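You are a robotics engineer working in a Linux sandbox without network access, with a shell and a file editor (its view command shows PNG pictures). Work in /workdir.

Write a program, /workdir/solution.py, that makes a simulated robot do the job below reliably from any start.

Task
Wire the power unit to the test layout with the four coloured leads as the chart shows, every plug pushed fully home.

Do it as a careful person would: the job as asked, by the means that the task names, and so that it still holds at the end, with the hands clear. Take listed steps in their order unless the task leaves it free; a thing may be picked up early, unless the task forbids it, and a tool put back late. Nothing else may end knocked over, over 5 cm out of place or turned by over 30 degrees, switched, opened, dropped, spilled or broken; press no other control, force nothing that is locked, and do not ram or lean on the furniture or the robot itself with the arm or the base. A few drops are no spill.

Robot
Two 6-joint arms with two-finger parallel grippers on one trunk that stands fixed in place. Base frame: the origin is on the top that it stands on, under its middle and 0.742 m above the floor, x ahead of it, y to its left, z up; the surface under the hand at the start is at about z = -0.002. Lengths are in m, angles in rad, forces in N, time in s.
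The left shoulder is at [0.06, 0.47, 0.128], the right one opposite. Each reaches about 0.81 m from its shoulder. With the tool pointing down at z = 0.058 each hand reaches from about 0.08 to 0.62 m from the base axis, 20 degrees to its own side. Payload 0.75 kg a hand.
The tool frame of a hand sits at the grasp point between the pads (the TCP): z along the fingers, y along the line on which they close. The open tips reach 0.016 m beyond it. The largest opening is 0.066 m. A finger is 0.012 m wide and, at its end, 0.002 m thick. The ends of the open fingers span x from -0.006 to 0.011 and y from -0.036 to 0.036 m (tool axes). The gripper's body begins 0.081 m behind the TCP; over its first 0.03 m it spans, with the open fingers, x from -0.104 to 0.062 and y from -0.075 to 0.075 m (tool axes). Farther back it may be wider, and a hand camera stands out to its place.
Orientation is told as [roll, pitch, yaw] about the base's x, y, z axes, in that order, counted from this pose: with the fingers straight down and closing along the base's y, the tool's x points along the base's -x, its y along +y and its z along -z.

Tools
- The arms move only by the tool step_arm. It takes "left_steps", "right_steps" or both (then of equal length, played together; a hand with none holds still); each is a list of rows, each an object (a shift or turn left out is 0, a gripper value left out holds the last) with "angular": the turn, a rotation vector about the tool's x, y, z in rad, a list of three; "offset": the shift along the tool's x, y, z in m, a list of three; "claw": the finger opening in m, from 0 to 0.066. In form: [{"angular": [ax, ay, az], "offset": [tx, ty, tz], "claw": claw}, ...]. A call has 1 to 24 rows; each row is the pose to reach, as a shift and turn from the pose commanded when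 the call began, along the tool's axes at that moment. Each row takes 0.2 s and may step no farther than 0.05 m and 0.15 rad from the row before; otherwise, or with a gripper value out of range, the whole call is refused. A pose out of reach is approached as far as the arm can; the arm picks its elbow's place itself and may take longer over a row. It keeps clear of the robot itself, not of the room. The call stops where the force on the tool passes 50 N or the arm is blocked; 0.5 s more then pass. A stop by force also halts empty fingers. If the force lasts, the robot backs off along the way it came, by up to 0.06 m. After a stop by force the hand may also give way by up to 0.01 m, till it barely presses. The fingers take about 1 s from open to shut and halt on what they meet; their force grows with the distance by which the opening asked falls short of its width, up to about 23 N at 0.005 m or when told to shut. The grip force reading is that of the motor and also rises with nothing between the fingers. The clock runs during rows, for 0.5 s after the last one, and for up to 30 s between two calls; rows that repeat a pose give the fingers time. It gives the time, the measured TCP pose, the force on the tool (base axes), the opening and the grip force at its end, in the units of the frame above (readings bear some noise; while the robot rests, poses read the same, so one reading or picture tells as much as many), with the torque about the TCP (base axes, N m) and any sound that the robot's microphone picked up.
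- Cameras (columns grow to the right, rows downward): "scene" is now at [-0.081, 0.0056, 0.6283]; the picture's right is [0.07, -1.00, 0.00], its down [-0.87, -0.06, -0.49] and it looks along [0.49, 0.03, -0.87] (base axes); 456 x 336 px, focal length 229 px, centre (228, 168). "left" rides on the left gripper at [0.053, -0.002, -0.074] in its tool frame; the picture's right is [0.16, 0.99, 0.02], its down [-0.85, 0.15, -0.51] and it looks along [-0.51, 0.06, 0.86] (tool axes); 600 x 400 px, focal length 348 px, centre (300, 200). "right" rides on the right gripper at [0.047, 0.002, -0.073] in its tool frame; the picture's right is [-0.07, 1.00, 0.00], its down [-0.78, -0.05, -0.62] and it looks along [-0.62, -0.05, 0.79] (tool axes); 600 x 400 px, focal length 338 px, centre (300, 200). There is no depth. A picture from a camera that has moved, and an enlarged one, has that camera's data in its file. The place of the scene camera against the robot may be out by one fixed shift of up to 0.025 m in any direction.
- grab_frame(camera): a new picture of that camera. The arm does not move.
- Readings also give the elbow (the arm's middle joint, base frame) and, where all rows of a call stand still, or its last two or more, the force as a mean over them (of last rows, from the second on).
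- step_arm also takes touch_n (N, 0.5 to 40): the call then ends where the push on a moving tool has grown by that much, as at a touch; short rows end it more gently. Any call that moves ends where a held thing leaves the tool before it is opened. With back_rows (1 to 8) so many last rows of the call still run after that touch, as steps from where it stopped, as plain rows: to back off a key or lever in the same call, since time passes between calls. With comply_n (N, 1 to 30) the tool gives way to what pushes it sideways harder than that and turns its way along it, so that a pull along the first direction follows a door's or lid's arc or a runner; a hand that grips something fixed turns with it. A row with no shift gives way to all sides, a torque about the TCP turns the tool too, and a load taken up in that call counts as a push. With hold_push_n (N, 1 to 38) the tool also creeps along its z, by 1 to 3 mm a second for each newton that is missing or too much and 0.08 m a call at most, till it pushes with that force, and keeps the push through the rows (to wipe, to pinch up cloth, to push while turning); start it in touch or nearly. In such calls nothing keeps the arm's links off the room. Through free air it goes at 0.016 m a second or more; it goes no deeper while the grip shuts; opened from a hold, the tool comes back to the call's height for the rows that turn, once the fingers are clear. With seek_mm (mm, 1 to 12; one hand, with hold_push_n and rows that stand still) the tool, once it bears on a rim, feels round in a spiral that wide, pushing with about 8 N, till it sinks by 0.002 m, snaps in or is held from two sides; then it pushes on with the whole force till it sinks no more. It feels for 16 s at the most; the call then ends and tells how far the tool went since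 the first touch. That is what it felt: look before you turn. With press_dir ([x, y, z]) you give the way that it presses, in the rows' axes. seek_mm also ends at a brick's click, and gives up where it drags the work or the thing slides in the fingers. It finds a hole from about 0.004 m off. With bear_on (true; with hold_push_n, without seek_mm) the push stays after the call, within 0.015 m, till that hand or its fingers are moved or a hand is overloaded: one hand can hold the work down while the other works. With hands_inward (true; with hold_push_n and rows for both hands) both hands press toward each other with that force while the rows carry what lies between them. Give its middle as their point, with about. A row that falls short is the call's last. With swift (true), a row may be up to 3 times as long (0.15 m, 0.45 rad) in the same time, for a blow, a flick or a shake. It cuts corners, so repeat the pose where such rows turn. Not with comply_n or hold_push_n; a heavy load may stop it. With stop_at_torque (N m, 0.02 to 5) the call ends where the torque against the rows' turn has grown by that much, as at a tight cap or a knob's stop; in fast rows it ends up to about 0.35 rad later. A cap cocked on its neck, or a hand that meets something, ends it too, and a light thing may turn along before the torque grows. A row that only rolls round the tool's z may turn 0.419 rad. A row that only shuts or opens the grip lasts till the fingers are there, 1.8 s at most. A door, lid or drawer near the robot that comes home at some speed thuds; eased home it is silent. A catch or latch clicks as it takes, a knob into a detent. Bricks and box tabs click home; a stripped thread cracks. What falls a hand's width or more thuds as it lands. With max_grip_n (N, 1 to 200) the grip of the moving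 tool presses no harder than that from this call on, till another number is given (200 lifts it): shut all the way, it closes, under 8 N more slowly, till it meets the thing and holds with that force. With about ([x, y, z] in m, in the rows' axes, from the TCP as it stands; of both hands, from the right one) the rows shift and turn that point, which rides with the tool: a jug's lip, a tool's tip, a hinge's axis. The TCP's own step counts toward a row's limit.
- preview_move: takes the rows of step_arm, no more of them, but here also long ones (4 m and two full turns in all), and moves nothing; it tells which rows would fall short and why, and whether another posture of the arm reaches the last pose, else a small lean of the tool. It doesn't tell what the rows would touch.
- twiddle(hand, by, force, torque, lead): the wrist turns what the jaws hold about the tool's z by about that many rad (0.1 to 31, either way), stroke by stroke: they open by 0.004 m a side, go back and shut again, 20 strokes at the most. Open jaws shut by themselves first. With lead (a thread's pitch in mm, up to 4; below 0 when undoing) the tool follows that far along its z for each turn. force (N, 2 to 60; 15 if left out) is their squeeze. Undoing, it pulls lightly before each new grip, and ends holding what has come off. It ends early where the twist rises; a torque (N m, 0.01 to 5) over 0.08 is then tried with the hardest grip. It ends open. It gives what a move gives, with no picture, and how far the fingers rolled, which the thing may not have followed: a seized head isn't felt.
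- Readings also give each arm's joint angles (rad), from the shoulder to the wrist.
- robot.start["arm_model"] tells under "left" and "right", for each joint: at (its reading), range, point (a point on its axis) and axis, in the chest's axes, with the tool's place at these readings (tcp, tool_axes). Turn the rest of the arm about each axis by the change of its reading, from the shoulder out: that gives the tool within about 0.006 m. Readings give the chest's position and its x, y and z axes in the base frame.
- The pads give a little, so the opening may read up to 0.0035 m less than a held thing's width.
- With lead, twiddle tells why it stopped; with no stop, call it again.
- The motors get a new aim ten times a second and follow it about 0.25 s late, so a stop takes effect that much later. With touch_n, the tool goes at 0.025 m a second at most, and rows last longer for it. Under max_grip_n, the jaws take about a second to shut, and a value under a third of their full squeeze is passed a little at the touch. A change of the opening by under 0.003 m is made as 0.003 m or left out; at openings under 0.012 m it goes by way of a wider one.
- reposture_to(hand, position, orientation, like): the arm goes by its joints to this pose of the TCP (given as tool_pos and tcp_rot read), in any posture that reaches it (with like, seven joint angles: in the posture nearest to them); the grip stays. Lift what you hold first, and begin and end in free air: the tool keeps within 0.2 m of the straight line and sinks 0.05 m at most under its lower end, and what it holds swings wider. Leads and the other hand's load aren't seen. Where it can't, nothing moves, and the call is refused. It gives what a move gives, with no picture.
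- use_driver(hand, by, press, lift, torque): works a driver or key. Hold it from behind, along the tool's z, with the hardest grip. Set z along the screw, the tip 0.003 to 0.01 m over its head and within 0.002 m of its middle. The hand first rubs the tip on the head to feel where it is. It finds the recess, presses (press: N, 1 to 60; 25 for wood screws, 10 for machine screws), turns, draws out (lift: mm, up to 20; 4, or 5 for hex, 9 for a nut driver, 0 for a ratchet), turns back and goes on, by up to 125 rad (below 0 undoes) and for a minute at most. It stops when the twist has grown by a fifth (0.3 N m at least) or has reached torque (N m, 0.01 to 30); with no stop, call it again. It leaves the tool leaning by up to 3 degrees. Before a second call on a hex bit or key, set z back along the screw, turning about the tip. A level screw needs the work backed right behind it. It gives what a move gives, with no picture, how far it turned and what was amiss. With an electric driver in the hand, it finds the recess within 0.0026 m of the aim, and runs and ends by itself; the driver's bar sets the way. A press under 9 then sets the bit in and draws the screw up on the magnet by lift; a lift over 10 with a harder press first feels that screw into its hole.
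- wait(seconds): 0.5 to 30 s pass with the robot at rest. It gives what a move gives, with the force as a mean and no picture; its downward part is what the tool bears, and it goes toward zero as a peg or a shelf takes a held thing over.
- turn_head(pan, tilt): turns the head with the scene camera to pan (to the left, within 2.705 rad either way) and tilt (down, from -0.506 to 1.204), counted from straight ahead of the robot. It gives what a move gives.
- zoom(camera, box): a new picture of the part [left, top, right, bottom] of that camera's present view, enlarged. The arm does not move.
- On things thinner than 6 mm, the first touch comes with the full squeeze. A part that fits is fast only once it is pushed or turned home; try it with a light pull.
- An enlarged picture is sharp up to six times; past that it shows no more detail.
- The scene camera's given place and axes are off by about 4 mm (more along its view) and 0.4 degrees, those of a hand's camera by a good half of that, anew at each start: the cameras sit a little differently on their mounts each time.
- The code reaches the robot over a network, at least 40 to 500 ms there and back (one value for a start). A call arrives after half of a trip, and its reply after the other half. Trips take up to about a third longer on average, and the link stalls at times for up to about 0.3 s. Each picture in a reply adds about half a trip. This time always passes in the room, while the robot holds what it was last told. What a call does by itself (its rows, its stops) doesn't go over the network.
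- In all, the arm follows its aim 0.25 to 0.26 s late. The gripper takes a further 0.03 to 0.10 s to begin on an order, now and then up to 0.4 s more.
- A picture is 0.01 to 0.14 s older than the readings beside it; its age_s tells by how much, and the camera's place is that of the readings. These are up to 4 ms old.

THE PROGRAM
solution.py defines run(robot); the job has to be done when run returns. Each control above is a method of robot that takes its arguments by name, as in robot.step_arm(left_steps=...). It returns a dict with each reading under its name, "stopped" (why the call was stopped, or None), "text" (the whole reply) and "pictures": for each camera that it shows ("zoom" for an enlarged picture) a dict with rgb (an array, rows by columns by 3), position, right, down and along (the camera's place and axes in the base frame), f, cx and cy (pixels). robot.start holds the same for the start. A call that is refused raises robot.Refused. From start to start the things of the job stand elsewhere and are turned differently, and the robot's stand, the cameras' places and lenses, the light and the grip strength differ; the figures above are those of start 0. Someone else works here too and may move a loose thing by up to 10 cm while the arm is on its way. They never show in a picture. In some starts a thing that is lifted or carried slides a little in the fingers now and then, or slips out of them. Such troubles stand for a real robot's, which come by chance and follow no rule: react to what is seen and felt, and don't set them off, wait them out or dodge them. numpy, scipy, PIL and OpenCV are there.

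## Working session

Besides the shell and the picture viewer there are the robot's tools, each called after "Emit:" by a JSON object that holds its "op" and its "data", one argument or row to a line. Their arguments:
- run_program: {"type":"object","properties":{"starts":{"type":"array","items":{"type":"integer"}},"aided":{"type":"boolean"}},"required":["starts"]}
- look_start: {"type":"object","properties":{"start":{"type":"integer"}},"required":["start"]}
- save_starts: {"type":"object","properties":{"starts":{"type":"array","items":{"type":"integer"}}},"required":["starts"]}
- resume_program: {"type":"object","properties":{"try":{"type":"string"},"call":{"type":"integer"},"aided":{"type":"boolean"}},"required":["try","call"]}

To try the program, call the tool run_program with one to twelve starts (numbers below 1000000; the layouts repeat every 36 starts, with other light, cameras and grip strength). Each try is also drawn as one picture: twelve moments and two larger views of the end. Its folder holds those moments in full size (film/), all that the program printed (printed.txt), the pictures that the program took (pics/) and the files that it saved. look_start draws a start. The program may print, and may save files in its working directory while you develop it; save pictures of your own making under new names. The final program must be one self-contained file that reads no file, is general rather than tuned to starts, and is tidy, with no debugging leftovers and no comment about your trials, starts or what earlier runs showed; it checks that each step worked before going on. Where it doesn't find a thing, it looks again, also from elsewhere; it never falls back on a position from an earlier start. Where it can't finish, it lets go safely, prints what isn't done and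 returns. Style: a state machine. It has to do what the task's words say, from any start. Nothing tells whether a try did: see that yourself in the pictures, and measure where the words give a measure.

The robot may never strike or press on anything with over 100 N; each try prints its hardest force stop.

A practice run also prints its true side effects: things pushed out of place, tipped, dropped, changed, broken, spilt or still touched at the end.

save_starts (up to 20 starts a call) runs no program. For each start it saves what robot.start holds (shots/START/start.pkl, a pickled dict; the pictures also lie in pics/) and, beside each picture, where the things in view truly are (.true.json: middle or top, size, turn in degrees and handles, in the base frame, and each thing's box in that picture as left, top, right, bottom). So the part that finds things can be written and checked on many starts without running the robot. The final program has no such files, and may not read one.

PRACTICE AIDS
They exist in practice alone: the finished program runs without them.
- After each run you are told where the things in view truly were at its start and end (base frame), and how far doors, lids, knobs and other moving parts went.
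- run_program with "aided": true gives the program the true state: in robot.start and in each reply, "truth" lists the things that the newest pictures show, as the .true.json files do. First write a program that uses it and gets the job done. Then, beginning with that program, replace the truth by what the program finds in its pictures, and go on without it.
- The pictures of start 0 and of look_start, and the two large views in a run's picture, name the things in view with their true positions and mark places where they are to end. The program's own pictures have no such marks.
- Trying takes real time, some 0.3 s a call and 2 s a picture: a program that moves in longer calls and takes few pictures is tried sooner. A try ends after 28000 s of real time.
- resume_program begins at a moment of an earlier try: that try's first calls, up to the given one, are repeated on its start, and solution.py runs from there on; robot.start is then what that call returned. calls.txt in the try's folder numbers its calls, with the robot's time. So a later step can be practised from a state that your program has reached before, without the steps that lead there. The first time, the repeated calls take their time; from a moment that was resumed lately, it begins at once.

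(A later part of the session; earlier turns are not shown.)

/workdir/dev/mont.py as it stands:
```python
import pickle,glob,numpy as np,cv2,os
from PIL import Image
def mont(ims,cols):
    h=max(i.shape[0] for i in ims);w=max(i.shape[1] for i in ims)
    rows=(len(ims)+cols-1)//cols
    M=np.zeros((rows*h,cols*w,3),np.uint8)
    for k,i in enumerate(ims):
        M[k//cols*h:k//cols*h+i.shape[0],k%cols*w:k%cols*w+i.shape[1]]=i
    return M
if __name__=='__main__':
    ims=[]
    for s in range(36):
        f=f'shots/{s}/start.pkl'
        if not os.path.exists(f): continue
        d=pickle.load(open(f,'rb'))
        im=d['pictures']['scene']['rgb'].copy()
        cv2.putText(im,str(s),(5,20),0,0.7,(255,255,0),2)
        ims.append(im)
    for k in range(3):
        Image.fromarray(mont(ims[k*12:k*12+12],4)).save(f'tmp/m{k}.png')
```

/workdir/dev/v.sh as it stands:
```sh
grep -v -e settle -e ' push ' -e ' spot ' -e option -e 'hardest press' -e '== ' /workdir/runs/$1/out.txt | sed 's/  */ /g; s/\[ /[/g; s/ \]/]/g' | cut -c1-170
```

```bash
cd /workdir/dev; cat src/32_panels.py src/40_room.py
```

```text
class Panel:
    """A unit's front with four sockets in a level row. Its x axis points into the sockets."""

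    def __init__(self, values):
        self.values = np.array(values)
        self.pose, self.spacing = Pose.level(values[:3], values[3]), values[4]
        self.sockets = self.pose.outer(np.outer([1.5, 0.5, -0.5, -1.5], [0, self.spacing, 0]))

    def socket(self, index):
        return Pose(self.sockets[index], self.pose.R)


def front_grid(pose, left, right, top, bottom, step):
    """Points on a pose's y-z plane, laid out as one sees them when looking along its x."""
    y, z = np.meshgrid(np.arange(left, right, -step), np.arange(top, bottom, -step))
    return pose.outer(np.stack([np.zeros_like(y), y, z], -1))


def find_hole(picture, socket):
    """The middle of the dark hole near a socket's expected pose, or None where something hides it."""
    grid = front_grid(socket, 0.011, -0.011, 0.011, -0.011, 0.0001)
    grey = cv2.cvtColor(picture.colours_at(grid), cv2.COLOR_RGB2GRAY)
    pattern = 255 * (np.hypot(*np.mgrid[-45:46, -45:46]) > 31).astype(np.uint8)
    _, score, _, (column, row) = cv2.minMaxLoc(cv2.matchTemplate(grey, pattern, cv2.TM_CCOEFF_NORMED))
    note("   hole", round(score, 2), (socket.inner(grid[row + 45, column + 45]) * 1000).round(1))
    return grid[row + 45, column + 45] if score > 0.6 else None


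def find_rows(picture):
    """Whole rows of sockets in a picture: a rough Panel and the sockets' pixels for each."""
    if len(picture.rings) < 4:
        return []
    pixels, radii = (np.array(part) for part in zip(*picture.rings))
    rays = picture.rays(pixels)
    ranges = RING_RADIUS * picture.f / radii / (rays @ picture.camera.R[:, 2])
    places = picture.on_plane(pixels, picture.camera.p + np.median(rays[:, 2] * ranges) * UP, UP)
    order, rows = np.argsort(-places[:, 1]), []
    for first in range(len(order) - 3):
        four = order[first:first + 4]
        steps = np.diff(places[four], axis=0)
        step = steps.mean(0)
        if 0.04 < np.linalg.norm(step) < 0.085 and abs(steps - step).max() < 0.012:
            values = [*places[four].mean(0), np.arctan2(step[0], -step[1]), np.linalg.norm(step)]
            rows.append((Panel(values), pixels[four]))
    return rows


def rough_panels(pictures):
    """The different panels that these pictures show, from left to right."""
    panels = []
    for picture in pictures:
        for panel, _ in find_rows(picture):
            if all(np.linalg.norm(panel.pose.p - known.pose.p) > 0.2 for known in panels):
                panels.append(panel)
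    return sorted(panels, key=lambda panel: -panel.pose.p[1])


def calibrate(arms, pictures, panels):
    """Fits both arms' errors and both panels to all sightings of the sockets.

    Gives the panels, and whether enough sightings agree with the fit, some of them of the other arm's panel.
    """
    spread = np.tile(np.repeat([0.01, 0.04, 0.003, 0.004], 3), 2)

    def adopt(values):
        arms[0].errors, arms[1].errors = values[:12], values[12:24]
        return [Panel(values[24:29]), Panel(values[29:])]

    def misfits(values):
        sockets = np.vstack([panel.sockets for panel in adopt(values)])
        return np.concatenate([(picture.project(sockets[which]) - pixels).ravel() / picture.f
                               for picture, which, pixels in sightings])

    def residuals(values):
        return np.r_[misfits(values) / 0.001, values[:24] / spread, (values[26] - values[31]) / 0.001]

    sightings = []
    for picture in pictures:
        for row, pixels in find_rows(picture):
            nearest = np.argmin([np.linalg.norm(row.pose.p - panel.pose.p) for panel in panels])
            sightings.append((picture, 4 * nearest + np.arange(4), pixels))
    values = np.concatenate([arm.errors for arm in arms] + [panel.values for panel in panels])
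    for gate in (0.03, 0.01, 0.01):
        values = least_squares(residuals, values, loss="soft_l1", x_scale=0.01, max_nfev=40).x
        misfit = np.median(abs(misfits(values)))
        sockets, sightings = np.vstack([panel.sockets for panel in adopt(values)]), []
        for picture in pictures:
            pixels = np.array([centre for centre, _ in picture.rings]).reshape(-1, 2)
            which, seen = np.nonzero(cdist(picture.project(sockets), pixels) < gate * picture.f)
            sightings.append((picture, which, pixels[seen]))
    counts = [sum(len(which) for picture, which, _ in sightings if picture.arm is arm) for arm in arms]
    across = sum(np.sum(which // 4 != arms.index(picture.arm)) for picture, which, _ in sightings)
    note("CAL", round(misfit, 6), counts + [int(across)], (values[[6, 7, 8, 18, 19, 20, 26, 31]] * 1000).round(1))
    return adopt(values), misfit < 0.0008 and min(counts) >= 28 and across >= 6


# ---------------------------------------------------------------- free space

@dataclass
class Block:
    """A box with rounded edges that the arms keep out of."""

    pose: Pose
    low: tuple
    high: tuple
    rounding: float = 0.0

    def distance(self, points):
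        local = self.pose.inner(points)
        return np.linalg.norm(local - np.clip(local, self.low, self.high), axis=-1) - self.rounding


def hand_spheres(arm, opening):
    """Spheres (x, y, z, radius in tool axes) that enclose the fingers, the gripper and its cameras."""
    finger = [(0.007, 0.001, 0.015, 0.001), (-0.003, 0.001, 0.015, 0.001),
              (0.009, 0.004, 0.0, 0.004), (-0.006, 0.004, 0.0, 0.004),
              (0.012, 0.008, -0.02, 0.008), (-0.009, 0.008, -0.02, 0.008),
              (0.014, 0.012, -0.04, 0.013), (-0.012, 0.012, -0.04, 0.013),
              (0.01, 0.018, -0.066, 0.022), (-0.01, 0.018, -0.066, 0.022)]
    spheres = [(x, side * (y + opening / 2), z, radius) for x, y, z, radius in finger for side in (1, -1)]
    spheres += [(0, 0.05, -0.108, 0.03), (0, -0.05, -0.108, 0.03), (0, 0, -0.12, 0.042), (0, 0, -0.17, 0.045),
                (-0.072, 0, -0.112, 0.036), (*(arm.mount.p + [0.004, 0, -0.012]), 0.026)]
    return np.array(spheres)


def arm_spheres(arm, q, opening):
    """Centres and radii of spheres round the whole arm; the upper arm's three come last."""
    tool, points, _ = arm.chain.links(q + arm.errors[:6])
    shoulder, elbow, wrist = points[[1, 2, 4]]
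    corner = shoulder + 0.3 * (np.cos(q[1]) * UP + np.sin(q[1]) * unit((wrist - shoulder) * [1, 1, 0]))
    links = [wrist, (2 * wrist + elbow) / 3, (wrist + 2 * elbow) / 3, elbow,
             corner, (2 * corner + shoulder) / 3, (corner + 2 * shoulder) / 3]
    hand = hand_spheres(arm, opening)
    return np.vstack([tool.outer(hand[:, :3]), links]), np.r_[hand[:, 3], [0.05, 0.05, 0.05, 0.06, 0.03, 0.04, 0.04]]


class Room:
    """What stands round the robot, and ways for the arms that keep clear of it."""

    def __init__(self, arms):
        self.arms, self.bench = arms, 0.0
        origin = Pose.level([0, 0, 0])
        self.stands = [Block(origin, (0, 0, -1), (0, 0, 1), 0.06)]
        for arm in arms:
            foot = Pose.level(arm.chain.points[1] * [1, 1, 0])
            self.stands += [Block(foot, (-0.2, -0.06, -1), (0.068, 0.06, 0.06), 0.06),
                            Block(foot, (0, 0, -1), (0, 0, 0.15), 0.05)]
        self.furniture = [Block(origin, (0.3, -1, -1), (1, 1, 0.1)), Block(origin, (-1, 0.56, -1), (1, 1, 1))]
        self.plugs = []

    def furnish(self, panels, doubt=0.0):
        """Places the two units, what stands on and behind them, and the wall beside them, nearer by `doubt`."""
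        self.bench = np.mean([panel.pose.p[2] for panel in panels]) - SOCKET_HEIGHT
        self.furniture = []
        for panel, ends in zip(panels, ((-2.4, 2.4), (-3.4, 2.65))):
            right, left = panel.spacing * np.array(ends)
            self.furniture += [Block(panel.pose, (0, right, -1), (1, left, 0.042)),
                               Block(panel.pose, (0.05, right, -1), (1, left, 0.1)),
                               Block(panel.pose, (0.12, -1, -1), (1, 1, 0.24))]
        self.furniture.append(Block(panels[0].pose, (-1, 0.333 - doubt, -1), (1, 1, 1)))

    def clearance(self, arm, q, opening, planning=False):
        """The arm's least distance from anything, its joints' limits too; below zero where it cannot be.

        For planning ahead the other arm counts as parked.
        """
        centres, radii = arm_spheres(arm, q, opening)
        other = self.arms[arm is self.arms[0]]
        others, sizes = arm_spheres(other, other.joints_for(other.parked) if planning else other.q, WIDE_OPEN)
        gaps = [block.distance(centres) - radii for block in self.furniture + self.plugs]
        gaps += [block.distance(centres[:-3]) - radii[:-3] for block in self.stands]
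        gaps += [cdist(others, centres) - sizes[:, None] - radii - 0.03,
                 cdist(centres[-3:], centres[:-6]) - radii[-3:, None] - radii[:-6],
                 centres[:, 2] - radii - self.bench + 0.008,
                 0.3 * (np.r_[q - arm.chain.limits[:, 0], arm.chain.limits[:, 1] - q, q[[2, 4]] - 0.25] - 0.04)]
        return min(gap.min() for gap in gaps)

    def allows(self, arm, pose, opening, margin):
        return self.clearance(arm, arm.joints_for(pose), opening, planning=True) >= margin

    def leg(self, arm, start, end, straight):
        """Joint angles from start to end, the fingertips on a line if straight; None if that is not free."""
        first, last = arm.pose_at(start).outer(GRIP), arm.pose_at(end).outer(GRIP)
        margin = min(0.012, self.clearance(arm, start, arm.width), self.clearance(arm, end, arm.width)) - 0.002
        count = int(max(abs(end - start).max() / 0.11, np.linalg.norm(last - first) / 0.025)) + 2
        path = [start]
        for part in np.linspace(0, 1, count + 1)[1:]:
            q = start + part * (end - start)
            if straight:
                q = arm.joints_for(Pose.putting(GRIP, first + part * (last - first), arm.pose_at(q).R))
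            if abs(q - path[-1]).max() > 0.35 or self.clearance(arm, q, arm.width) < margin:
                return None
            path.append(q)
        return path[1:]

    def way(self, arm, pose):
        """A free way to the pose: direct, else over the top, else by the open space before the arm."""
        here, middle = arm.pose, np.array([0.24, 0.17 * arm.side, self.bench + 0.13])
        above = [end.shifted(max(0.0, middle[2] - end.p[2]) * UP) for end in (here, pose)]
        routes = [[], above[:1], above[1:], above]
        for shift in ([0, 0, 0], [0, -0.1 * arm.side, 0.05], [0.07, 0.1 * arm.side, 0.1]):
            ready = Pose(middle + shift, hand_axes(0, 0))
            routes += [[ready], [above[0], ready], [ready, above[1]], [above[0], ready, above[1]]]
        for straight, stops in product((True, False), routes):
            corners = [arm.q] + [arm.joints_for(stop) for stop in stops + [pose]]
            if all(self.clearance(arm, q, arm.width) > -0.003 for q in corners[1:]):
                legs = [self.leg(arm, a, b, straight) for a, b in zip(corners, corners[1:])]
                if all(legs):
                    return sum(legs, [])
        return None

    def go(self, arm, pose):
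        path = self.way(arm, pose)
        if path is None:
            raise Setback(f"no free way for the {arm.name} arm")
        arm.follow(path)
        arm.learn_friction()
        if np.linalg.norm(arm.pose.p - pose.p) > 0.025:
            arm.give_up("fell short of its goal")

    def varied(self, arm, poses, count, known):
        """So many of the free poses, as unlike each other and the known postures as can be, in a short tour."""
        free = [(pose, arm.joints_for(pose)) for pose in poses if self.allows(arm, pose, arm.width, 0.025)]
        chosen, tour, last = [], [], arm.q
        while free and len(chosen) < count:
            apart = cdist([q for _, q in free], [arm.q] + known + [q for _, q in chosen]).min(1)
            chosen.append(free.pop(apart.argmax()))
        while chosen:
            pose, last = chosen.pop(cdist([last], [q for _, q in chosen]).argmin())
            tour.append(pose)
        return tour

    def reach(self, arm, poses, margin=0.015):
        """Goes to the first of the poses that is free; tells whether there was one."""
        for pose in poses:
            if self.allows(arm, pose, arm.width, margin) and self.way(arm, pose):
                self.go(arm, pose)
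                return True
        return False

    def face(self, arm, target, sight, stances, margin=0.015):
        """Points the camera at the target from the first free stance: (yaw, tilt, roll, distance)."""
        return self.reach(arm, (arm.viewpoint(target, sight, *stance) for stance in stances), margin)
```

```bash
cd /workdir/dev; sed -n 1,400p src/70_job.py
```

```text
# ---------------------------------------------------------------- the job

@dataclass(eq=False)
class Connection:
    """One end of a lead and the socket that the chart gives it."""

    colour: str
    unit: str
    socket: Pose
    side: int               # 1 for the unit on the left, -1 for the one on the right
    fetcher: Arm            # the arm that is to pick the plug up next
    arm: Arm                # the arm that reaches the socket
    tilts: list             # and the tilts of its fingers that will do
    home: bool = False
    attempts: int = 0


class Job:
    """The state machine. Each state is a method that does one step, checks it and returns the next state."""

    MOST_ROUNDS = 30
    SEARCH = (0, 0, 0.0018, -0.0018)
    PUSHES = [(force, 0.001) for force in range(4, 13, 2)] + [(12, lead / 1000) for lead in range(4, 26, 3)]

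    def __init__(self, robot):
        self.robot = robot
        self.arms = [Arm(robot, "left"), Arm(robot, "right")]
        self.room = Room(self.arms)
        self.arm = self.arms[1]
        self.pictures, self.panels, self.calibrated, self.connections = [], [], False, []
        self.widths, self.heights, self.face_error = [], [], {arm: 0.0 for arm in self.arms}
        self.loose, self.cords, self.doubtful, self.inspected = [], {}, [], False
        self.task = self.plug = self.grasp = self.held = self.hole = self.drag = None
        self.rounds = self.idle = self.misses = 0

    def run(self):
        state = self.begin_round
        while state:
            try:
                note("==", state.__name__, self.arm.name, self.task and (self.task.colour, self.task.unit))
                state = state()
            except (Setback, self.robot.Refused) as trouble:
                print(f"{state.__name__}: {trouble}")
                state = self.begin_round if state == self.let_go else self.let_go

    # ---- helpers

    @property
    def width(self):
        return np.median(self.widths) if self.widths else 0.0125

    @property
    def open_connections(self):
        return [task for task in self.connections if not task.home]

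    @property
    def other_cords(self):
        return np.vstack([cord for colour, cord in self.cords.items() if colour != self.task.colour])

    @property
    def seated(self):
        """The task's plug as it sits when it is home."""
        socket = self.task.socket
        return Plug(self.task.colour, socket.shifted(-Plug.FACE * self.width * socket.R[:, 0]), self.width)

    @property
    def tip(self):
        """The held pin's tip in tool axes."""
        return self.held.outer([Plug.TIP * self.width, 0, 0])

    def park(self, arm):
        if np.linalg.norm(arm.pose.p - arm.parked.p) > 0.04:
            self.room.go(arm, arm.parked)

    def use(self, arm):
        """Clears the bench of the other arm and opens this one's fingers out of its camera's way."""
        for each in self.arms:
            if each.adrift:
                each.anchor()
        self.arm = self.arms[arm is self.arms[0]]
        self.park(self.arm)
        self.arm = arm
        if not self.room.allows(arm, arm.pose, WIDE_OPEN, 0.003):
            self.park(arm)
        arm.grip(WIDE_OPEN)

    def mark(self, home):
        self.task.home = home
        self.room.plugs = [Block(task.socket, (-0.04, 0, 0), (0, 0, 0), 0.012)
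                           for task in self.connections if task.home]

    def take(self):
        """Lowers the open fingers round the plug and shuts them."""
        arm, grasp = self.arm, self.grasp
        self.inspected = False
        for height, tries in ((0.015, 2), (0.007, 1), (0.0, 2)):
            arm.settle(GRIP, grasp.pose(self.plug, height), tries)
        arm.grip(0.0)
        note("   shut", arm.width, arm.force)
        if not 0.6 * self.width < arm.width < 1.3 * self.width:
            raise Setback(f"the fingers did not close on the {self.task.colour} plug")
        self.held = Pose.putting([grasp.along, 0, 0], GRIP, hand_axes(grasp.about, grasp.tilt).T)
        self.misses = 0

    def in_hand(self):
        return Plug(self.task.colour, self.arm.pose @ self.held, self.width)

    def look_at_hand(self):
        """Measures anew how the plug sits in the fingers. Gives the picture, or None if it can't be told."""
        if self.arm.width < 0.6 * self.width:
            raise Setback(f"the {self.task.colour} plug has slipped out of the fingers")
        guess = self.in_hand()
        picture = self.arm.zoom(guess.point(0.3), 0.064)
        roll = 1.6 * max(0.0, (self.arm.width + PAD_GIVE) / self.width - 1)
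        slips = list(product((0, 0.006, -0.006), (0, 0.35, -0.35)))
        plug = max((best_fit([guess.changed([x, 0, 0, way * roll, pitch, 0, 0]) for x, pitch in slips],
                             picture, HELD, 0.75) for way in (1, -1)), key=lambda fit: fit.match)
        note("   held", say(Plug(plug.colour, Pose(picture.tool.outer(GRIP), picture.tool.R @ FINGERS_DOWN).inverse() @ plug.pose, plug.width, plug.roll, plug.match)), self.arm.width)
        if plug.match < 0.5:
            return None
        self.held = picture.tool.inverse() @ plug.pose
        return picture

    def holding_pose(self, place, yaw, pitch=0.0):
        """The hand's pose with the held plug's middle at a place, its pin turned to `yaw` and down by `pitch`."""
        return Pose(place, turn([0, 0, yaw]) @ turn([0, pitch, 0])) @ self.held.inverse()

    def plugging_pose(self, tip):
        """The hand's pose with the held plug in line with its socket and the pin's tip at a place."""
        socket = self.task.socket
        return self.holding_pose(tip - Plug.TIP * self.width * socket.R[:, 0], socket.yaw)

    def fit_to_plug_in(self):
        along, _, over = self.held.inner(GRIP)
        tilt = np.arctan2(self.held.R[2, 0], -self.held.R[0, 0])
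        poses = [self.plugging_pose(self.task.socket.outer([depth, 0, 0])) for depth in (-0.014, 0.009)]
        return (-0.0115 < along < 0.005 and over < 0.0045 and 0.12 < tilt < 0.7
                and all(self.room.allows(self.arm, pose, self.arm.width, -0.001) for pose in poses))

    def within_cord(self, place, length):
        """Whether so much cord reaches from the lead's other end to a place; a loose end just follows."""
        return all(np.linalg.norm(place - task.socket.p) < length
                   for task in self.connections if task.home and task.colour == self.task.colour)

    def free_spots(self, start):
        """Places on the bench for the task's plug, the best first: free, near, and handy for its arm."""
        spots = np.array(list(product(np.arange(0.14, 0.37, 0.015), np.arange(-0.4, 0.46, 0.015),
                                      [self.room.bench + self.width / 2])))
        space = np.min([block.distance(spots) - 0.04 for block in self.room.furniture + self.room.stands]
                       + [cdist(spots, self.other_cords).min(1, initial=1.0)], axis=0)
        reach = np.linalg.norm((spots - self.task.arm.chain.points[1])[:, :2], axis=1)
        cost = (np.linalg.norm(spots - start, axis=1) + 4 * abs(reach - np.clip(reach, 0.28, 0.48))
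                - 10 * np.minimum(space, 0.035))
        return [spots[k] for k in np.argsort(cost) if space[k] > 0.01 and self.within_cord(spots[k], CORD_REACH)]

    def plan_drag(self, place):
        """Where to pinch the task's cord and where to draw it to, so that the plug at this place comes free."""
        pinch = cord_pinch(self.room, self.arm, self.cords[self.task.colour], self.other_cords, place)
        for longest, spot in product((0.2, 0.6), self.free_spots(place) if pinch else []):
            trail, way = np.linalg.norm(pinch.outer(GRIP) - place), np.linalg.norm(spot - place)
            goal = Pose.putting(GRIP, spot + trail * unit(spot - place) + 0.025 * UP, pinch.R)
            if (way > 0.05 and np.linalg.norm(goal.p - pinch.p) < longest and not self.arm.spins(pinch, goal)
                    and self.within_cord(goal.p, CORD_REACH - trail) and self.room.allows(self.arm, goal, 0.024, 0.01)):
                return pinch, goal
        return None

    def look_at_seat(self):
        """The plug that an enlarged picture shows in the task's socket, if any, and whether it is home."""
        seated = self.seated
        guesses = [seated.changed([x, 0, 0, roll, 0, 0, 0]) for x, roll in product((0, -0.005), (0, 0.4, -0.4))]
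        plug = best_fit(guesses, self.arm.zoom(seated.pose.p, 0.064), SEATED, 0.95)
        note("   seat", plug.colour, (seated.pose.inner(plug.pose.p) * 1000).round(1), round(plug.match, 2))
        return (plug, seated.pose.inner(plug.pose.p)[0] > -0.0025) if plug.match > 0.5 else (None, False)

    # ---- states

    def begin_round(self):
        self.rounds += 1
        if self.rounds > (self.MOST_ROUNDS if self.connections else 8) or self.idle > 7:
            return self.finish
        if len(self.panels) != 2:
            return self.find_units
        if not self.calibrated:
            return self.survey
        if not self.connections:
            return self.read_chart
        if not self.open_connections and not self.inspected:
            self.inspected = True
            self.doubtful = sorted(self.connections, key=lambda task: (task.arm is not self.arm, task.socket.p[1]))
        if self.doubtful:
            return self.check_socket
        return self.scan_bench if self.open_connections else self.finish

    def find_units(self):
        """Each hand looks along its half of the bench till it has seen a whole row of sockets."""
        self.pictures = []
        for known, (arm, middle) in enumerate(zip(self.arms, (0.27, -0.09))):
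            self.use(arm)
            for x, aside in product((0.39, 0.33, 0.45), (0, -0.08, 0.08, -0.16, 0.16)):
                stances = [(yaw * arm.side, tilt, 0, 0.34) for tilt, yaw in product((0.55, 0.4), (0, 0.3, 0.6))]
                if self.room.face(arm, np.array([x, middle + aside, 0.03]), BEYOND, stances):
                    self.pictures.append(arm.look())
                    if len(rough_panels(self.pictures)) > known:
                        break
        self.panels = rough_panels(self.pictures)
        if len(self.panels) != 2:
            raise Setback("the two rows of sockets were not found")
        self.room.furnish(self.panels, doubt=0.02)
        return self.survey

    def survey(self):
        """Looks at the sockets in widely different postures, which tells the arms' errors and the sockets' places."""
        for arm, own, other in zip(self.arms[::-1], self.panels[::-1], self.panels):
            self.use(arm)
            views = [arm.viewpoint(own.pose.p, sight, own.pose.yaw + yaw, slant - lean, roll, distance)
                     for (sight, lean), yaw, slant, roll, distance in product(
                         ((BETWEEN, 0.64), (BEYOND, 0.28)), (-0.8, -0.4, 0, 0.4, 0.8), (0.65, 0.85, 1.05),
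                         (-0.3, 0, 0.3), (0.22, 0.29, 0.37))]
            across = [arm.viewpoint(other.pose.p, BEYOND, other.pose.yaw - yaw * arm.side, tilt, 0, 0.36)
                      for yaw, tilt in product((0.3, 0.6, 0.9), (0.4, 0.7))]
            for panel, poses, count in ((own, views, 10), (other, across, 2)):
                for pose in self.room.varied(arm, poses, count, [p.q for p in self.pictures if p.arm is arm]):
                    if self.room.reach(arm, [pose]):
                        self.pictures.append(arm.zoom(panel.sockets, 0.06))
            self.room.go(arm, Pose(np.array([0.24, 0.14 * arm.side, 0.2]), hand_axes(0, -0.1)))
            arm.balance()
        panels, self.calibrated = calibrate(self.arms, self.pictures, self.panels)
        if not self.calibrated:
            for arm in self.arms:
                arm.errors = np.zeros(12)
            raise Setback("the views of the sockets do not agree yet")
        self.panels = panels
        self.room.furnish(panels)
        self.heights = [self.room.bench]
        keep(self)
        return self.read_chart

    def read_chart(self):
        """Follows each coloured line of the chart to its labels, and finds the sockets that bear the same labels."""
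        between = (self.panels[0].sockets[-1] + self.panels[1].sockets[0]) / 2
        sheet = Pose(between + 0.2 * self.panels[0].pose.R[:, 0], self.panels[0].pose.R)
        connections = []
        for arm, panel, name in zip(self.arms, self.panels, ("power unit", "test layout")):
            self.use(arm)
            names, chart, sockets = [[] for _ in panel.sockets], [], None
            for aside, yaw, tilt in ((0.1, 0, 0.7), (0.02, 0.3, 0.55), (0.18, -0.3, 0.7), (0.1, 0.4, 0.4)):
                yaw += 0.2 * np.sin(2.4 * (self.rounds - 1))
                stances = [(panel.pose.yaw + yaw + more, tilt - less, 0)
                           for less, more in product((0, 0.15, 0.3), (0, 0.25, -0.25, 0.5))]
                if self.room.face(arm, panel.pose.p + 0.015 * UP, BEYOND, [(*s, 0.24) for s in stances]):
                    for index, words in enumerate(names):
                        word = socket_label(arm.zoom(panel.sockets[index] + 0.015 * UP, 0.06), panel, index)
                        words += [] if word is None else [word]
                target = sheet.outer([0, aside * arm.side - 0.04, 0.1])
                if self.room.face(arm, target, BETWEEN, [(*s, away) for away, s in product((0.42, 0.35), stances)]):
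                    chart += chart_labels(arm.zoom(target, 0.24), sheet)
                sockets = match_labels(chart, names)
                if sockets:
                    break
            else:
                raise Setback(f"the chart's labels for the {name} could not be read")
            for colour, index in sockets.items():
                socket, other = panel.socket(index), self.arms[arm is self.arms[0]]
                servers = [(each, plugging_tilts(self.room, each, socket)) for each in (arm, other)]
                server, tilts = max(servers, key=lambda option: min(len(option[1]), 2))
                note("serve", colour, server.name, tilts) if len(tilts) < 3 or server is not arm else 0
                connections.append(Connection(colour, name, socket, arm.side, arm, server, tilts or PLUGGING_TILTS))
        self.connections = connections
        return self.begin_round

    def scan_bench(self):
        """Maps the loose plugs and the cords in one arm's reach, from other places each time."""
        stay = any(task.fetcher is self.arm for task in self.open_connections) and not self.idle
        self.use(self.arm if stay else self.arms[self.arm is self.arms[0]])
        arm, shift = self.arm, (0.025 + 0.01 * self.idle) * heading(2.4 * self.rounds)
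        wanted = {task.colour for task in self.open_connections if task.fetcher is arm or self.idle}
        self.loose, self.cords = [], {colour: np.zeros((0, 3)) for colour in LEADS}
        stances = [(yaw * arm.side, tilt, 0, distance)
                   for tilt, distance, yaw in product((-0.45, -0.25, 0), (0.33, 0.28), (0, 0.6, 1.2))]
        for x, y in ((0.3, 0.1), (0.3, 0.3), (0.3, 0.47), (0.14, 0.28), (0.13, 0.1)):
            if not self.room.face(arm, shift + [x, y * arm.side, self.room.bench], BETWEEN, stances):
                continue
            picture = arm.look()
            for colour in LEADS:
                points, thickness = lead_points(picture, self.room, colour)
                self.cords[colour] = thinned(np.vstack([self.cords[colour], points]), 0.002)
                for spot in plug_spots(points, thickness) if colour in wanted else []:
                    known = [plug for plug in self.loose
                             if plug.colour == colour and np.linalg.norm(plug.pose.p - spot) < 0.035]
                    if np.linalg.norm(spot - picture.camera.p) > 0.48 or any(plug.match > 0.9 for plug in known):
                        continue
                    plug = plug_near(arm.zoom(spot, 0.07), self.room, colour, spot, self.width)
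                    note("   spot", colour, spot.round(3), plug and say(plug))
                    if plug and plug.match > max([0.6] + [other.match for other in known]):
                        self.loose = [other for other in self.loose if other not in known] + [plug]
        return self.choose

    def choose(self):
        """Takes the plug nearest the units next, since the cords will cover that strip; else frees one by its cord."""
        arm, options, searching = self.arm, [], self.idle >= 2
        for task in self.open_connections:
            cord = self.cords[task.colour]
            plug = max((plug for plug in self.loose if plug.colour == task.colour),
                       key=lambda plug: plug.pose.p[1] * task.side, default=None)
            if not (plug and task.fetcher is arm or searching and len(cord)):
                continue
            graspable = plug and task.attempts % 4 != 3
            grasp = best_grasp(self.room, arm, plug, task, task.attempts + self.idle > 4) if graspable else None
            note("   option", task.colour, grasp)
            place = plug.pose.p if plug else cord[np.argmax(cord[:, 1] * task.side)]
            away = -task.socket.inner(place)[0]
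            can_wait = away > 0.06 and (grasp is None or task.arm is not arm)
            options.append(((task.attempts // 4 + can_wait, away), task, plug, grasp, place))
        for _, self.task, self.plug, self.grasp, place in sorted(options, key=lambda option: option[0]):
            self.drag = None if self.grasp else self.plan_drag(place)
            if self.grasp or self.drag:
                self.idle = 0
                self.task.attempts += 1
                return self.approach if self.grasp else self.drag_clear
            self.task.attempts += self.task.attempts % 4 == 3
        self.idle += 1
        return self.begin_round

    def approach(self):
        """Comes down over the plug in two stages; the two views tell its height and that it has stayed put."""
        arm, grasp, plug, pictures = self.arm, self.grasp, self.plug, []
        arm.grip(grasp.opening)
        for distance, leans in ((0.175, (-0.35, -0.2, 0.25, 0)), (0.13, (0, 0.1, -0.1))):
            stances = [(plug.pose.yaw + grasp.about, grasp.tilt + lean, grasp.roll, distance) for lean in leans]
            if not self.room.face(arm, plug.pose.p, arm.past_tips, stances, 0.005):
                self.room.go(arm, grasp.pose(plug, 0.025))
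            pictures.append(arm.zoom(plug.pose.p, 0.066))
            before, plug = plug, plug_near(pictures[-1], self.room, plug.colour, plug.pose.p, self.width)
            note("   seen", plug and say(plug))
            if not plug or plug.match < 0.6:
                raise Setback(f"the {before.colour} plug is no longer where it was")
            if plug.pose.steps_to(before.pose, 0.012, 0.25) > 1 or not grasp.has_room(plug):
                self.loose[self.loose.index(self.plug)] = plug
                return self.choose
        both = plug.fitted(pictures, LYING)
        note("   both", say(both), "bench", round(self.room.bench, 4))
        self.plug = both if both.match > 0.6 else plug
        if both.match > 0.85:
            self.widths.append(both.width)
            self.heights.append(both.pose.p[2] - both.half_span)
            self.room.bench = np.median(self.heights)
        return self.pick_up

    def pick_up(self):
        self.take()
        self.room.go(self.arm, self.grasp.pose(self.plug, LIFT))
        fit = self.look_at_hand() and self.arm is self.task.arm and self.fit_to_plug_in()
        return self.carry if fit else self.lay_down

    def lay_down(self):
        """Lays the held plug in a free place, turned so that it can be taken well."""
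        arm, now = self.arm, self.in_hand().pose
        turned = swing(now, self.task.side)
        yaws = (np.clip(turned - np.clip(turned, -0.5, 0.5), -1.1, 1.1), self.task.side, 0.0)
        for spot, yaw in product(self.free_spots(now.p), yaws):
            pose = self.holding_pose(spot + 0.002 * UP, yaw)
            if not arm.spins(arm.pose, pose) and all(self.room.allows(arm, pose.shifted(height * UP), 0.024, 0.005)
                                                     for height in (0, LIFT)):
                note("   lay at", spot, yaw)
                self.room.go(arm, pose.shifted(LIFT * UP))
                self.room.go(arm, pose.shifted(0.012 * UP))
                arm.settle(GRIP, pose)
                self.task.fetcher = self.task.arm
                break
        return self.let_go

    def drag_clear(self):
        """Pinches the cord and draws the plug that trails on it to a free place."""
        arm, (pinch, goal) = self.arm, self.drag
        note("   drag", pinch.p, goal.p)
        self.inspected = False
        arm.grip(0.018)
        for height in (LIFT, 0.02):
            self.room.go(arm, pinch.shifted(height * UP))
        heights = [0.009, 0.005, 0.002, 0.0, -0.002, -0.004]
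        for opening in (0.009, 0.0):
            while heights and arm.force[2] < 3:
                arm.settle(GRIP, pinch.shifted(heights.pop(0) * UP))
            arm.grip(opening)
        note("   shut", arm.width, arm.force)
        if not 0.0008 < arm.width < 0.006:
            raise Setback(f"the fingers did not close on the {self.task.colour} cord")
        self.room.go(arm, pinch.shifted(0.03 * UP))
        self.room.go(arm, goal)
        return self.let_go

    def carry(self):
        """Brings the plug over to its socket pin up, so that the cord passes under the pin as the plug turns."""
        now, socket = self.in_hand().pose, self.task.socket
        for place, yaw in ((now.p, now.yaw), (socket.outer([-0.04, 0, 0.035]), socket.yaw)):
            self.room.reach(self.arm, [self.holding_pose(place, yaw, pitch) for pitch in (-0.4, -0.2, 0)], 0.003)
        return self.line_up

    def line_up(self):
        """Holds the plug just before its socket and measures both in one picture."""
```

```bash
cd /workdir/dev; sed -n 400,540p src/70_job.py; cat src/65_grasps.py; cat src/wrap.txt 2>/dev/null || cat wrap.txt; cat build.sh
```

```text
        """Holds the plug just before its socket and measures both in one picture."""
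        arm, socket = self.arm, self.task.socket
        face = socket.shifted(self.face_error[arm] * socket.R[:, 0])
        for _ in range(3):
            expected = self.held
            self.room.go(arm, self.plugging_pose(face.outer([-0.014, 0, 0])))
            arm.settle(self.tip, self.plugging_pose(face.outer([-0.012, 0, 0])))
            picture = self.look_at_hand()
            if not picture or not self.fit_to_plug_in():
                break
            if self.in_hand().fouled(picture):
                return self.shed_cord
            hole = find_hole(picture, face)
            if expected.steps_to(self.held, 0.004, 0.05) == 1:
                self.hole = face if hole is None else Pose(hole, socket.R)
                return self.enter
        return self.withdraw

    def shed_cord(self):
        """Points the pin down and along a cord that lies across it, so that this slides off."""
        socket = self.task.socket
        self.misses += 1
        poses = [self.holding_pose(socket.outer([-back, 0, 0.045]), socket.yaw - swing * self.task.side, pitch)
                 for swing, pitch, back in product((1.9, 1.5), (0.7, 0.35), (0.08, 0.12))]
        if self.misses > 2 or not self.room.reach(self.arm, poses):
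            return self.withdraw
        return self.carry

    def enter(self):
        """Eases the pin into the hole; after two misses it tries a little higher and lower."""
        self.arm.heard = ""
        for depth, tries in ((-0.007, 1), (-0.0035, 2), (-0.001, 2), (0.0015, 1)):
            self.arm.settle(self.tip, self.plugging_pose(self.hole.outer([depth, 0, self.SEARCH[self.misses]])), tries)
        return self.push_home

    def push_home(self):
        """Pushes ever harder till the plug snaps in, and once more; backs out if it meets the panel or jams."""
        arm, hole, places = self.arm, self.hole, []
        push, pin = arm.pusher(self.tip, hole.R[:, 0]), (Plug.TIP - Plug.FACE) * self.width
        for force, lead in self.PUSHES:
            push(force, lead)
            places.append(hole.inner(arm.pose.outer(self.tip)))
            note("     push", (force, lead), (places[-1] * 1000).round(1), (arm.force @ hole.R).round(0), arm.heard)
            stuck = len(places) > 5 and places[-1][0] - places[-6][0] < 0.0004
            astray = np.linalg.norm(places[-1][1:]) > 0.004 or places[-1][0] > pin + 0.005
            if "snap" in arm.heard or stuck or astray or np.linalg.norm(arm.force) > 38:
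                break
        if "snap" in arm.heard and np.linalg.norm(arm.force) < 24:
            push(force, lead + 0.001)
            note("     push", (force, lead), (hole.inner(arm.pose.outer(self.tip)) * 1000).round(1), (arm.force @ hole.R).round(0), arm.heard)
        arm.relax()
        depth = hole.inner(self.in_hand().point(Plug.TIP))[0] if self.look_at_hand() else np.nan
        note("   PUSHED", self.misses, "snap" in arm.heard, (hole.inner(self.in_hand().point(Plug.FACE)) * 1000).round(1), round(self.face_error[arm] * 1000, 1))
        if "snap" in arm.heard:
            self.face_error[arm] += 0.4 * (depth - pin) if abs(depth - pin) < 0.004 else 0.0
            return self.release
        self.face_error[arm] += 0.7 * depth if stuck and -0.005 < depth < 0 else 0.0
        self.misses += 1
        for goal in [arm.pose.shifted(-back * hole.R[:, 0]) for back in (0.005, 0.01, 0.016)]:
            arm.settle(self.tip, goal)
        return self.line_up if self.misses < len(self.SEARCH) and self.fit_to_plug_in() else self.withdraw

    def withdraw(self):
        self.arm.glide(self.arm.aim.shifted(0.025 * UP))
        return self.lay_down

    def release(self):
        """Lets go, lifts the hand off and checks that the plug is home."""
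        arm = self.arm
        arm.grip(Grasp.opening)
        for _ in range(2):
            arm.settle(GRIP, arm.pose.shifted(self.hole.R @ [-0.005, 0, 0.02]))
        self.mark(self.look_at_seat()[1])
        if not self.task.home:
            self.doubtful.append(self.task)
        return self.begin_round

    def let_go(self):
        """Sets down whatever the hand holds and lifts it clear."""
        arm = self.arm
        arm.relax()
        height = arm.pose.outer(GRIP)[2] - self.room.bench
        if self.task and np.linalg.norm(self.task.socket.p - arm.pose.outer(GRIP)) < 0.032:
            self.doubtful.append(self.task)
        elif arm.opening == 0 and arm.width > 0.0008:
            lower = (arm.pose.shifted(-drop * UP) for drop in np.arange(height - 0.012, 0.005, -0.01))
            with suppress(Setback, StopIteration):
                self.room.go(arm, next(pose for pose in lower if self.room.way(arm, pose)))
        arm.grip(arm.opening or min(arm.width + 0.012, WIDE_OPEN))
        rise = self.room.bench + LIFT - arm.pose.outer(GRIP)[2]
        if rise > 0.01:
            arm.glide(arm.aim.shifted(rise * UP))
        return self.begin_round

    def check_socket(self):
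        """Looks whether a plug is home, stands out of its socket or is not in it."""
        task = self.task = self.doubtful.pop(0)
        self.use(task.arm)
        plug = None
        for yaw, tilt in ((0, 0.1), (0.5, 0.3), (-0.5, 0.3)):
            stances = [(task.socket.yaw + yaw + more * task.arm.side, tilt, 0, 0.19) for more in (0, 0.3, 0.6)]
            if self.room.face(task.arm, self.seated.pose.p, BEYOND, stances, 0.008):
                plug, home = self.look_at_seat()
                self.mark(home)
                if home:
                    return self.check_socket if self.doubtful else self.begin_round
        self.plug, self.grasp = plug, Grasp(tilt=task.tilts[0])
        return self.take_again if plug else self.begin_round

    def take_again(self):
        """Grips a plug that stands out of its socket, to push it the rest of the way."""
        self.arm.grip(self.grasp.opening)
        self.room.go(self.arm, self.grasp.pose(self.plug, 0.028))
        self.take()
        self.hole, self.arm.heard = self.task.socket, ""
        self.look_at_hand()
        return self.push_home

    def finish(self):
        for arm in (self.arm, self.arms[self.arm is self.arms[0]]):
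            try:
                arm.grip(arm.opening or 0.024)
                self.park(arm)
            except (Setback, self.robot.Refused) as trouble:
                print(f"parking: {trouble}")
        if not self.connections:
            print("Not done: the sockets or the chart could not be made out, so no lead is plugged in.")
        for task in self.open_connections:
            print(f"Not done: the {task.colour} lead is not plugged into the {task.unit}.")
        if self.connections and not self.open_connections:
            print("All four leads are wired as the chart shows.")
        return None


def run(robot):
    Job(robot).run()
# ---------------------------------------------------------------- grasps

PLUGGING_TILTS = (0.38, 0.27, 0.5)


@dataclass
class Grasp:
    """A way to take a plug by its sides. One that is not fit for plugging in serves to lay it out better."""

    about: float = 0.0
    tilt: float = PLUGGING_TILTS[0]
    roll: float = 0.0
    along: float = -0.002
    opening: float = 0.027
    crowded: bool = False       # whether cords may lie in the fingers' way

    def cost(self, tilts):
        fit = self.about == 0 and self.tilt in tilts and abs(self.roll) < 0.3
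        return (3 * (not fit) + abs(self.tilt - tilts[0] * fit) + 8 * abs(self.roll)
                + 200 * abs(self.along - Grasp.along) + 100 * (Grasp.opening - self.opening))

    def pose(self, plug, height=0.0):
        yaw = plug.pose.yaw + self.about
        axes, up = hand_axes(yaw, self.tilt, self.roll), turn(self.roll * heading(yaw)) @ UP
        tips = np.array(list(product((-0.004, 0.008), (-self.opening / 2, self.opening / 2), [0.016])))
        sunk = max(0.0, 0.0005 - plug.half_span - ((tips - GRIP) @ axes[2]).min())
        return Pose.putting(GRIP, plug.pose.outer([self.along, 0, 0]) + (height + sunk) * up, axes)

    def has_room(self, plug):
        x, y, _ = Pose.level(plug.pose.p, plug.pose.yaw).inner(plug.beside).T
        return self.crowded or np.sum((abs(x - self.along) < 0.008) & (abs(y) < self.opening / 2 + 0.004)) < 4


GRASPS = [Grasp(*values) for values in product(
    (0, np.pi), PLUGGING_TILTS + (0.0, -0.25, -0.5), (0, 0.11, -0.11, 0.25, -0.25, 0.42, -0.42),
    (-0.002, -0.006, 0.002, 0.007), (0.027, 0.021))]


def swing(pose, side):
    """How far a plug is turned from the units, counted round the way in which its lead's end on that side lies."""
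    return wrap(pose.yaw - side) + side


def best_grasp(room, arm, plug, task, last_resort):
    """The best grasp that the arm and the fingers have room for; as a last resort, one in spite of cords."""
    def winds_cord(grasp):
        q = arm.joints_for(grasp.pose(plug))
        return grasp.about == 0 and abs(arm.side * (q[5] - q[0]) - swing(plug.pose, task.side)) > np.pi

    grasps = sorted(GRASPS, key=lambda grasp: grasp.cost(task.tilts))
    for grasp in grasps + [replace(grasp, crowded=True) for grasp in grasps if last_resort]:
        if (grasp.has_room(plug) and not winds_cord(grasp)
                and all(room.allows(arm, grasp.pose(plug, height), grasp.opening, 0.005) for height in (0, LIFT))):
            return grasp
    return None


def plugging_tilts(room, arm, socket):
    """The tilts of the fingers with which an arm can serve a socket, with something to spare."""
    def works(tilt, place):
        return room.allows(arm, Pose.putting(GRIP, socket.outer(place), hand_axes(socket.yaw, tilt)), 0.012, 0.001)

    return [tilt for tilt in PLUGGING_TILTS if all(works(tilt + spare, place) for spare, place in product(
        (-0.06, 0.03), ([-0.016, 0, 0], [-0.042, 0, 0])))]


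def cord_pinch(room, arm, cord, others, near):
    """A pose that pinches the cord where it lies free, as close to a place as can be; None if there is none."""
    spots = thinned(cord, 0.008)
    for spot in spots[np.argsort(np.linalg.norm(spots - near, axis=1))]:
        piece = cord[np.linalg.norm(cord - spot, axis=1) < 0.016]
        middle = piece.mean(0)
        if (len(piece) < 20 or not 0.035 < np.linalg.norm(middle - near) < 0.25
                or cdist([middle], others).min(initial=1.0) < 0.016):
            continue
        direction = np.linalg.svd(piece - middle)[2][0]
        for roll, tilt, about in product((0, 0.25, -0.25, 0.45, -0.45), (0, 0.2, -0.2, 0.45, -0.45), (0, np.pi)):
            axes = hand_axes(np.arctan2(direction[1], direction[0]) + about, tilt, roll)
            pose = Pose.putting(GRIP, np.r_[middle[:2], room.bench + 0.004], axes)
            if all(room.allows(arm, pose.shifted(height * UP), 0.018, 0.004) for height in (0.004, LIFT)):
                return pose
    return None




# ---- development wrapper
import pickle as _pickle, builtins as _b, traceback as _tb, time as _time
np.set_printoptions(precision=4,suppress=True,linewidth=200)
_out=open('out.txt','w'); _log=[]
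def print(*a):
    _out.write('[%d] '%(len(_log)-1)+' '.join(map(str,a))+'\n'); _out.flush()
note=print
def say(g): return '%s %s ypr %s w %.2f m %.2f'%(g.colour,(g.pose.p*1000).round(1),Rotation.from_matrix(g.pose.R@turn([g.roll,0,0])).as_euler('ZYX',degrees=True).round(1),g.width*1000,g.match)
def keep(j): _pickle.dump(({a.name:a.errors for a in j.arms},[p.values for p in j.panels]),open('cal.pkl','wb'))
class _Rec:
    def __init__(s,robot):
        s.r=robot; s.start=robot.start; s.Refused=robot.Refused; s.f=open('log.pkl','wb'); s.put('start',{},robot.start)
    def put(s,n,k,o):
        d={a:b for a,b in o.items() if a!='pictures'}
        d['pictures']={c:{a:b for a,b in p.items() if a!='rgb'} for c,p in o.get('pictures',{}).items()}
        _log.append(n); _pickle.dump((n,k,d),s.f); s.f.flush()
        if 'truth' in o: s.truth=o['truth']
        for line in o['text'].split('\n') if n in('step_arm','wait') else []:
            if not line.startswith(('t:','left_','right_','chest','head','left joints','right joints','stops so','heard: snap','hardest press')): print('   !!',line)
    def __getattr__(s,n):
        def f(**k):
            o=getattr(s.r,n)(**k); s.put(n,k,o); return o
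        return f
_run=run
def run(robot):
    try: _run(_Rec(robot))
    except Exception:
        print(_tb.format_exc()); _b.print(_tb.format_exc()[-600:])
    print('cpu',_time.process_time())
cd /workdir; cat dev/src/*.py dev/wrap.txt > solution.py; python3 -m py_compile solution.py
```

```bash
cd /workdir/dev; cat lib.py; cat r.sh ps.sh w.sh
```

```text
import glob,pickle,json,os,sys
sys.path.insert(0,'/workdir/dev')
from mont import mont,Image
def note(*a): print(*a)
exec(compile(''.join(open(f).read() for f in sorted(glob.glob('/workdir/dev/src/*.py'))),'src','exec'))
np.set_printoptions(precision=4,suppress=True,linewidth=200)
class Lazy(dict):
    def __missing__(s,k):
        if k=='rgb': return np.array(Image.open(s['file']).convert('RGB'))
        raise KeyError(k)
def load(run):
    if not run.startswith('/'): run='/workdir/runs/'+run
    L=[]
    with open(run+'/log.pkl','rb') as f:
        while True:
            try:L.append(pickle.load(f))
            except EOFError:break
    fs=sorted(glob.glob(run+'/pics/*.png'),key=lambda f:int(os.path.basename(f).split('_')[0]))
    js=[json.load(open(f[:-3]+'json')) for f in fs];k=0
    for i,(n,_,o) in enumerate(L):
        for c,p in o['pictures'].items():
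            p=o['pictures'][c]=Lazy(p)
            for j in range(k if i else 0,len(fs)):
                if fs[j].endswith(c+'.png') and np.allclose(js[j]['position'],p['position']) and js[j]['f']==p['f']:
                    p['file']=fs[j];k=max(k,j+1);break
    return L
class Fake:
    def __init__(s,L): s.start=L[0][2]
def pictures(L,arms=None):
    arms=arms or {h:Arm(Fake(L),h) for h in('left','right')};P=[]
    for i,(n,k,o) in enumerate(L):
        if n=='step_arm':
            for a in arms.values(): a.read(o)
        for c,p in o['pictures'].items():
            h=k.get('camera',c)
            if h in arms and 'file' in p: P.append(Picture(arms[h],o,c));P[-1].i=i;P[-1].file=p['file']
    return arms,P
def show(ims,cols,sc=1):
    M=mont(ims,cols)
    if sc!=1: M=cv2.resize(M,None,fx=sc,fy=sc,interpolation=cv2.INTER_AREA)
    Image.fromarray(M).save('/workdir/tmp/m.png')
def label(im,t):
    cv2.putText(im,str(t),(4,22),0,0.7,(255,0,255),2);return im
def calibrated(run):
    L=load(run);arms,P=pictures(L);E,V=pickle.load(open(f'/workdir/runs/{run}/cal.pkl','rb'))
    for h,a in arms.items():
        a.errors=E[h]
        cal=[int(l[1:l.index(']')]) for l in open(f'/workdir/runs/{run}/out.txt') if ' CAL ' in l][-1]
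        last=[p for p in P if p.arm is a and p.i<=cal and L[p.i][0]=='grab_frame'][-1]
        a.whites[h]=np.median(last.rgb[:100],axis=(0,1))
        z=[p for p in P if p.arm is a and p.i==last.i+1]
        if z: a.whites['zoom']=np.median(z[0].rgb[:100],axis=(0,1))
        else:
            seen={int(l[1:l.index(']')]) for l in open(f'/workdir/runs/{run}/out.txt') if ' seen ' in l or ' spot ' in l}
            Z=[np.median(p.rgb[:200:4,::4],axis=(0,1)) for p in P if p.arm is a and p.i in seen][:8]
            a.whites['zoom']=np.median([z/z.mean() for z in Z],0)*a.whites[h].mean() if Z else a.whites[h]
    return L,arms,P,[Panel(v) for v in V]
def table_z(s):
    from truth import things
    return [t for t in things(s%36) if 'chart' in t['name']][0]['foot_top_z'][0]
def draw(plug,p,im=None,c=(255,255,255)):
    im=p.rgb.copy() if im is None else im
    for u in plug.pixels(p,plug.outline(p)[0]): cv2.circle(im,tuple((u*8).round().astype(int).tolist()),14,c,-1,cv2.LINE_AA,3)
    cv2.circle(im,tuple(p.project(plug.point(Plug.TIP)).round().astype(int).tolist()),4,(255,0,255),-1)
    return im
def say(g): return '%s %s ypr %s w %.2f m %.2f'%(g.colour,(g.pose.p*1000).round(1),Rotation.from_matrix(g.pose.R@turn([g.roll,0,0])).as_euler('ZYX',degrees=True).round(1),g.width*1000,g.match)
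def why(room,arm,pose,opening):
    q=arm.joints_for(pose);centres,radii=arm_spheres(arm,q,opening);other=room.arms[arm is room.arms[0]];others,sizes=arm_spheres(other,other.q,other.width)
    G={f'furn{k}':b.distance(centres)-radii for k,b in enumerate(room.furniture+room.plugs)}
    G.update({f'stand{k}':b.distance(centres[:-3])-radii[:-3] for k,b in enumerate(room.stands)})
    G.update(other=cdist(others,centres)-sizes[:,None]-radii-0.03,own=cdist(centres[-3:],centres[:-6])-radii[-3:,None]-radii[:-6],bench=centres[:,2]-radii-room.bench+0.008,lim=0.3*(np.r_[q-arm.chain.limits[:,0],arm.chain.limits[:,1]-q,q[[2,4]]-0.25]-0.04))
    return q,[(k,int(v.argmin()),round(float(v.min()),4)) for k,v in sorted(G.items(),key=lambda kv:kv[1].min())[:3]]
def state(run,i):
    L,arms,P,panels=calibrated(run);room=Room([arms['left'],arms['right']]);room.furnish(panels)
    for n,k,o in L[:i+1]:
        if n=='step_arm':
            for a in arms.values(): a.read(o)
    return L,arms,{p.i:p for p in P},panels,room
def true_room(s):
    from truth import things
    c=[t for t in things(s) if 'chart' in t['name']][0]
    yaw=np.radians([v for k,v in c.items() if 'turn' in k or 'yaw' in k][0]+90)
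    F=Pose.level([*c['centre'][:2],c['foot_top_z'][0]+0.033],yaw)
    panels=[Panel([*F.outer([-0.225,0.205,0]),yaw,0.053]),Panel([*F.outer([-0.225,-0.158,0]),yaw,0.067])]
    st=pickle.load(open(f'/workdir/shots/{s}/start.pkl','rb'))
    class R: start=st
    arms=[Arm(R,'left'),Arm(R,'right')]
    for a in arms: a.q=a.joints_for(a.parked)
    room=Room(arms);room.furnish(panels)
    return arms,panels,room
def job_at(run,i,since):
    L,arms,P,panels,room=state(run,i)
    j=Job.__new__(Job);j.arms=room.arms;j.room=room;j.panels=panels;j.widths=[0.013];j.connections=[]
    j.cords={c:np.zeros((0,3)) for c in LEADS}
    for k,p in P.items():
        if since<k<=i and p.f<400:
            for c in LEADS: j.cords[c]=thinned(np.vstack([j.cords[c],lead_points(p,room,c)[0]]),0.002)
    return j,L,P
def topmap(j,marks=()):
    im=np.full((500,1200,3),255,np.uint8);uv=lambda p:(int(650-p[1]*1000),int(500-p[0]*1000))
    col=dict(red=(255,0,0),blue=(0,0,255),green=(0,160,0),yellow=(220,180,0))
    x,y=np.meshgrid(0.5-np.arange(500)/1000,0.65-np.arange(1200)/1000,indexing='ij');G=np.stack([x,y,0*x],-1)
    for b in j.room.furniture+j.room.stands: im[b.distance(G)<=0]=200
    for c,P in j.cords.items():
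        for p in P: cv2.circle(im,uv(p),1,col[c],-1)
    for m in marks: cv2.circle(im,uv(m),5,(0,0,0),2)
    return im
grep -v 'hardest' /workdir/runs/$1/out.txt | sed 's/  */ /g; s/\[ /[/g; s/ \]/]/g; s/about=//; s/tilt=//; s/roll=//; s/along=//; s/opening=//' | awk -F'[][]' -v a=$2 -v b=$3 '$2>=a && $2<=b' | cut -c1-120
# pushes: one line per push: depth/force by stage
for r in "$@"; do echo "--- $r"; grep -e ' push ' -e PUSHED /workdir/runs/$r/out.txt | sed 's/  */ /g; s/\[ /[/g; s/ \]/]/g; s/\.\([] ]\)/\1/g' | awk '/PUSHED/{print $1, s, $4; s=""; next}{gsub(/[][]/,""); s=s" |"$5","$6","$7" F"(-$8)","$9","$10 ($11?"*":"")}'; done
# short view: troubles and pushes only
for r in "$@"; do echo "--- $r"; sh /workdir/dev/v.sh $r | grep -v -e ' seen ' -e ' held ' -e ' hole ' -e ' seat ' -e ' both ' -e 'shut 0.01[01]' -e labels -e ' cpu ' | sed 's/\(CAL 0.....[0-9]\)[0-9]*\( \[[^]]*\]\).*/\1\2/' | cut -c1-130 | awk '/PUSHED 0 True/{s=s" "$5; next}{print} END{print "ok:" s}'; done
```

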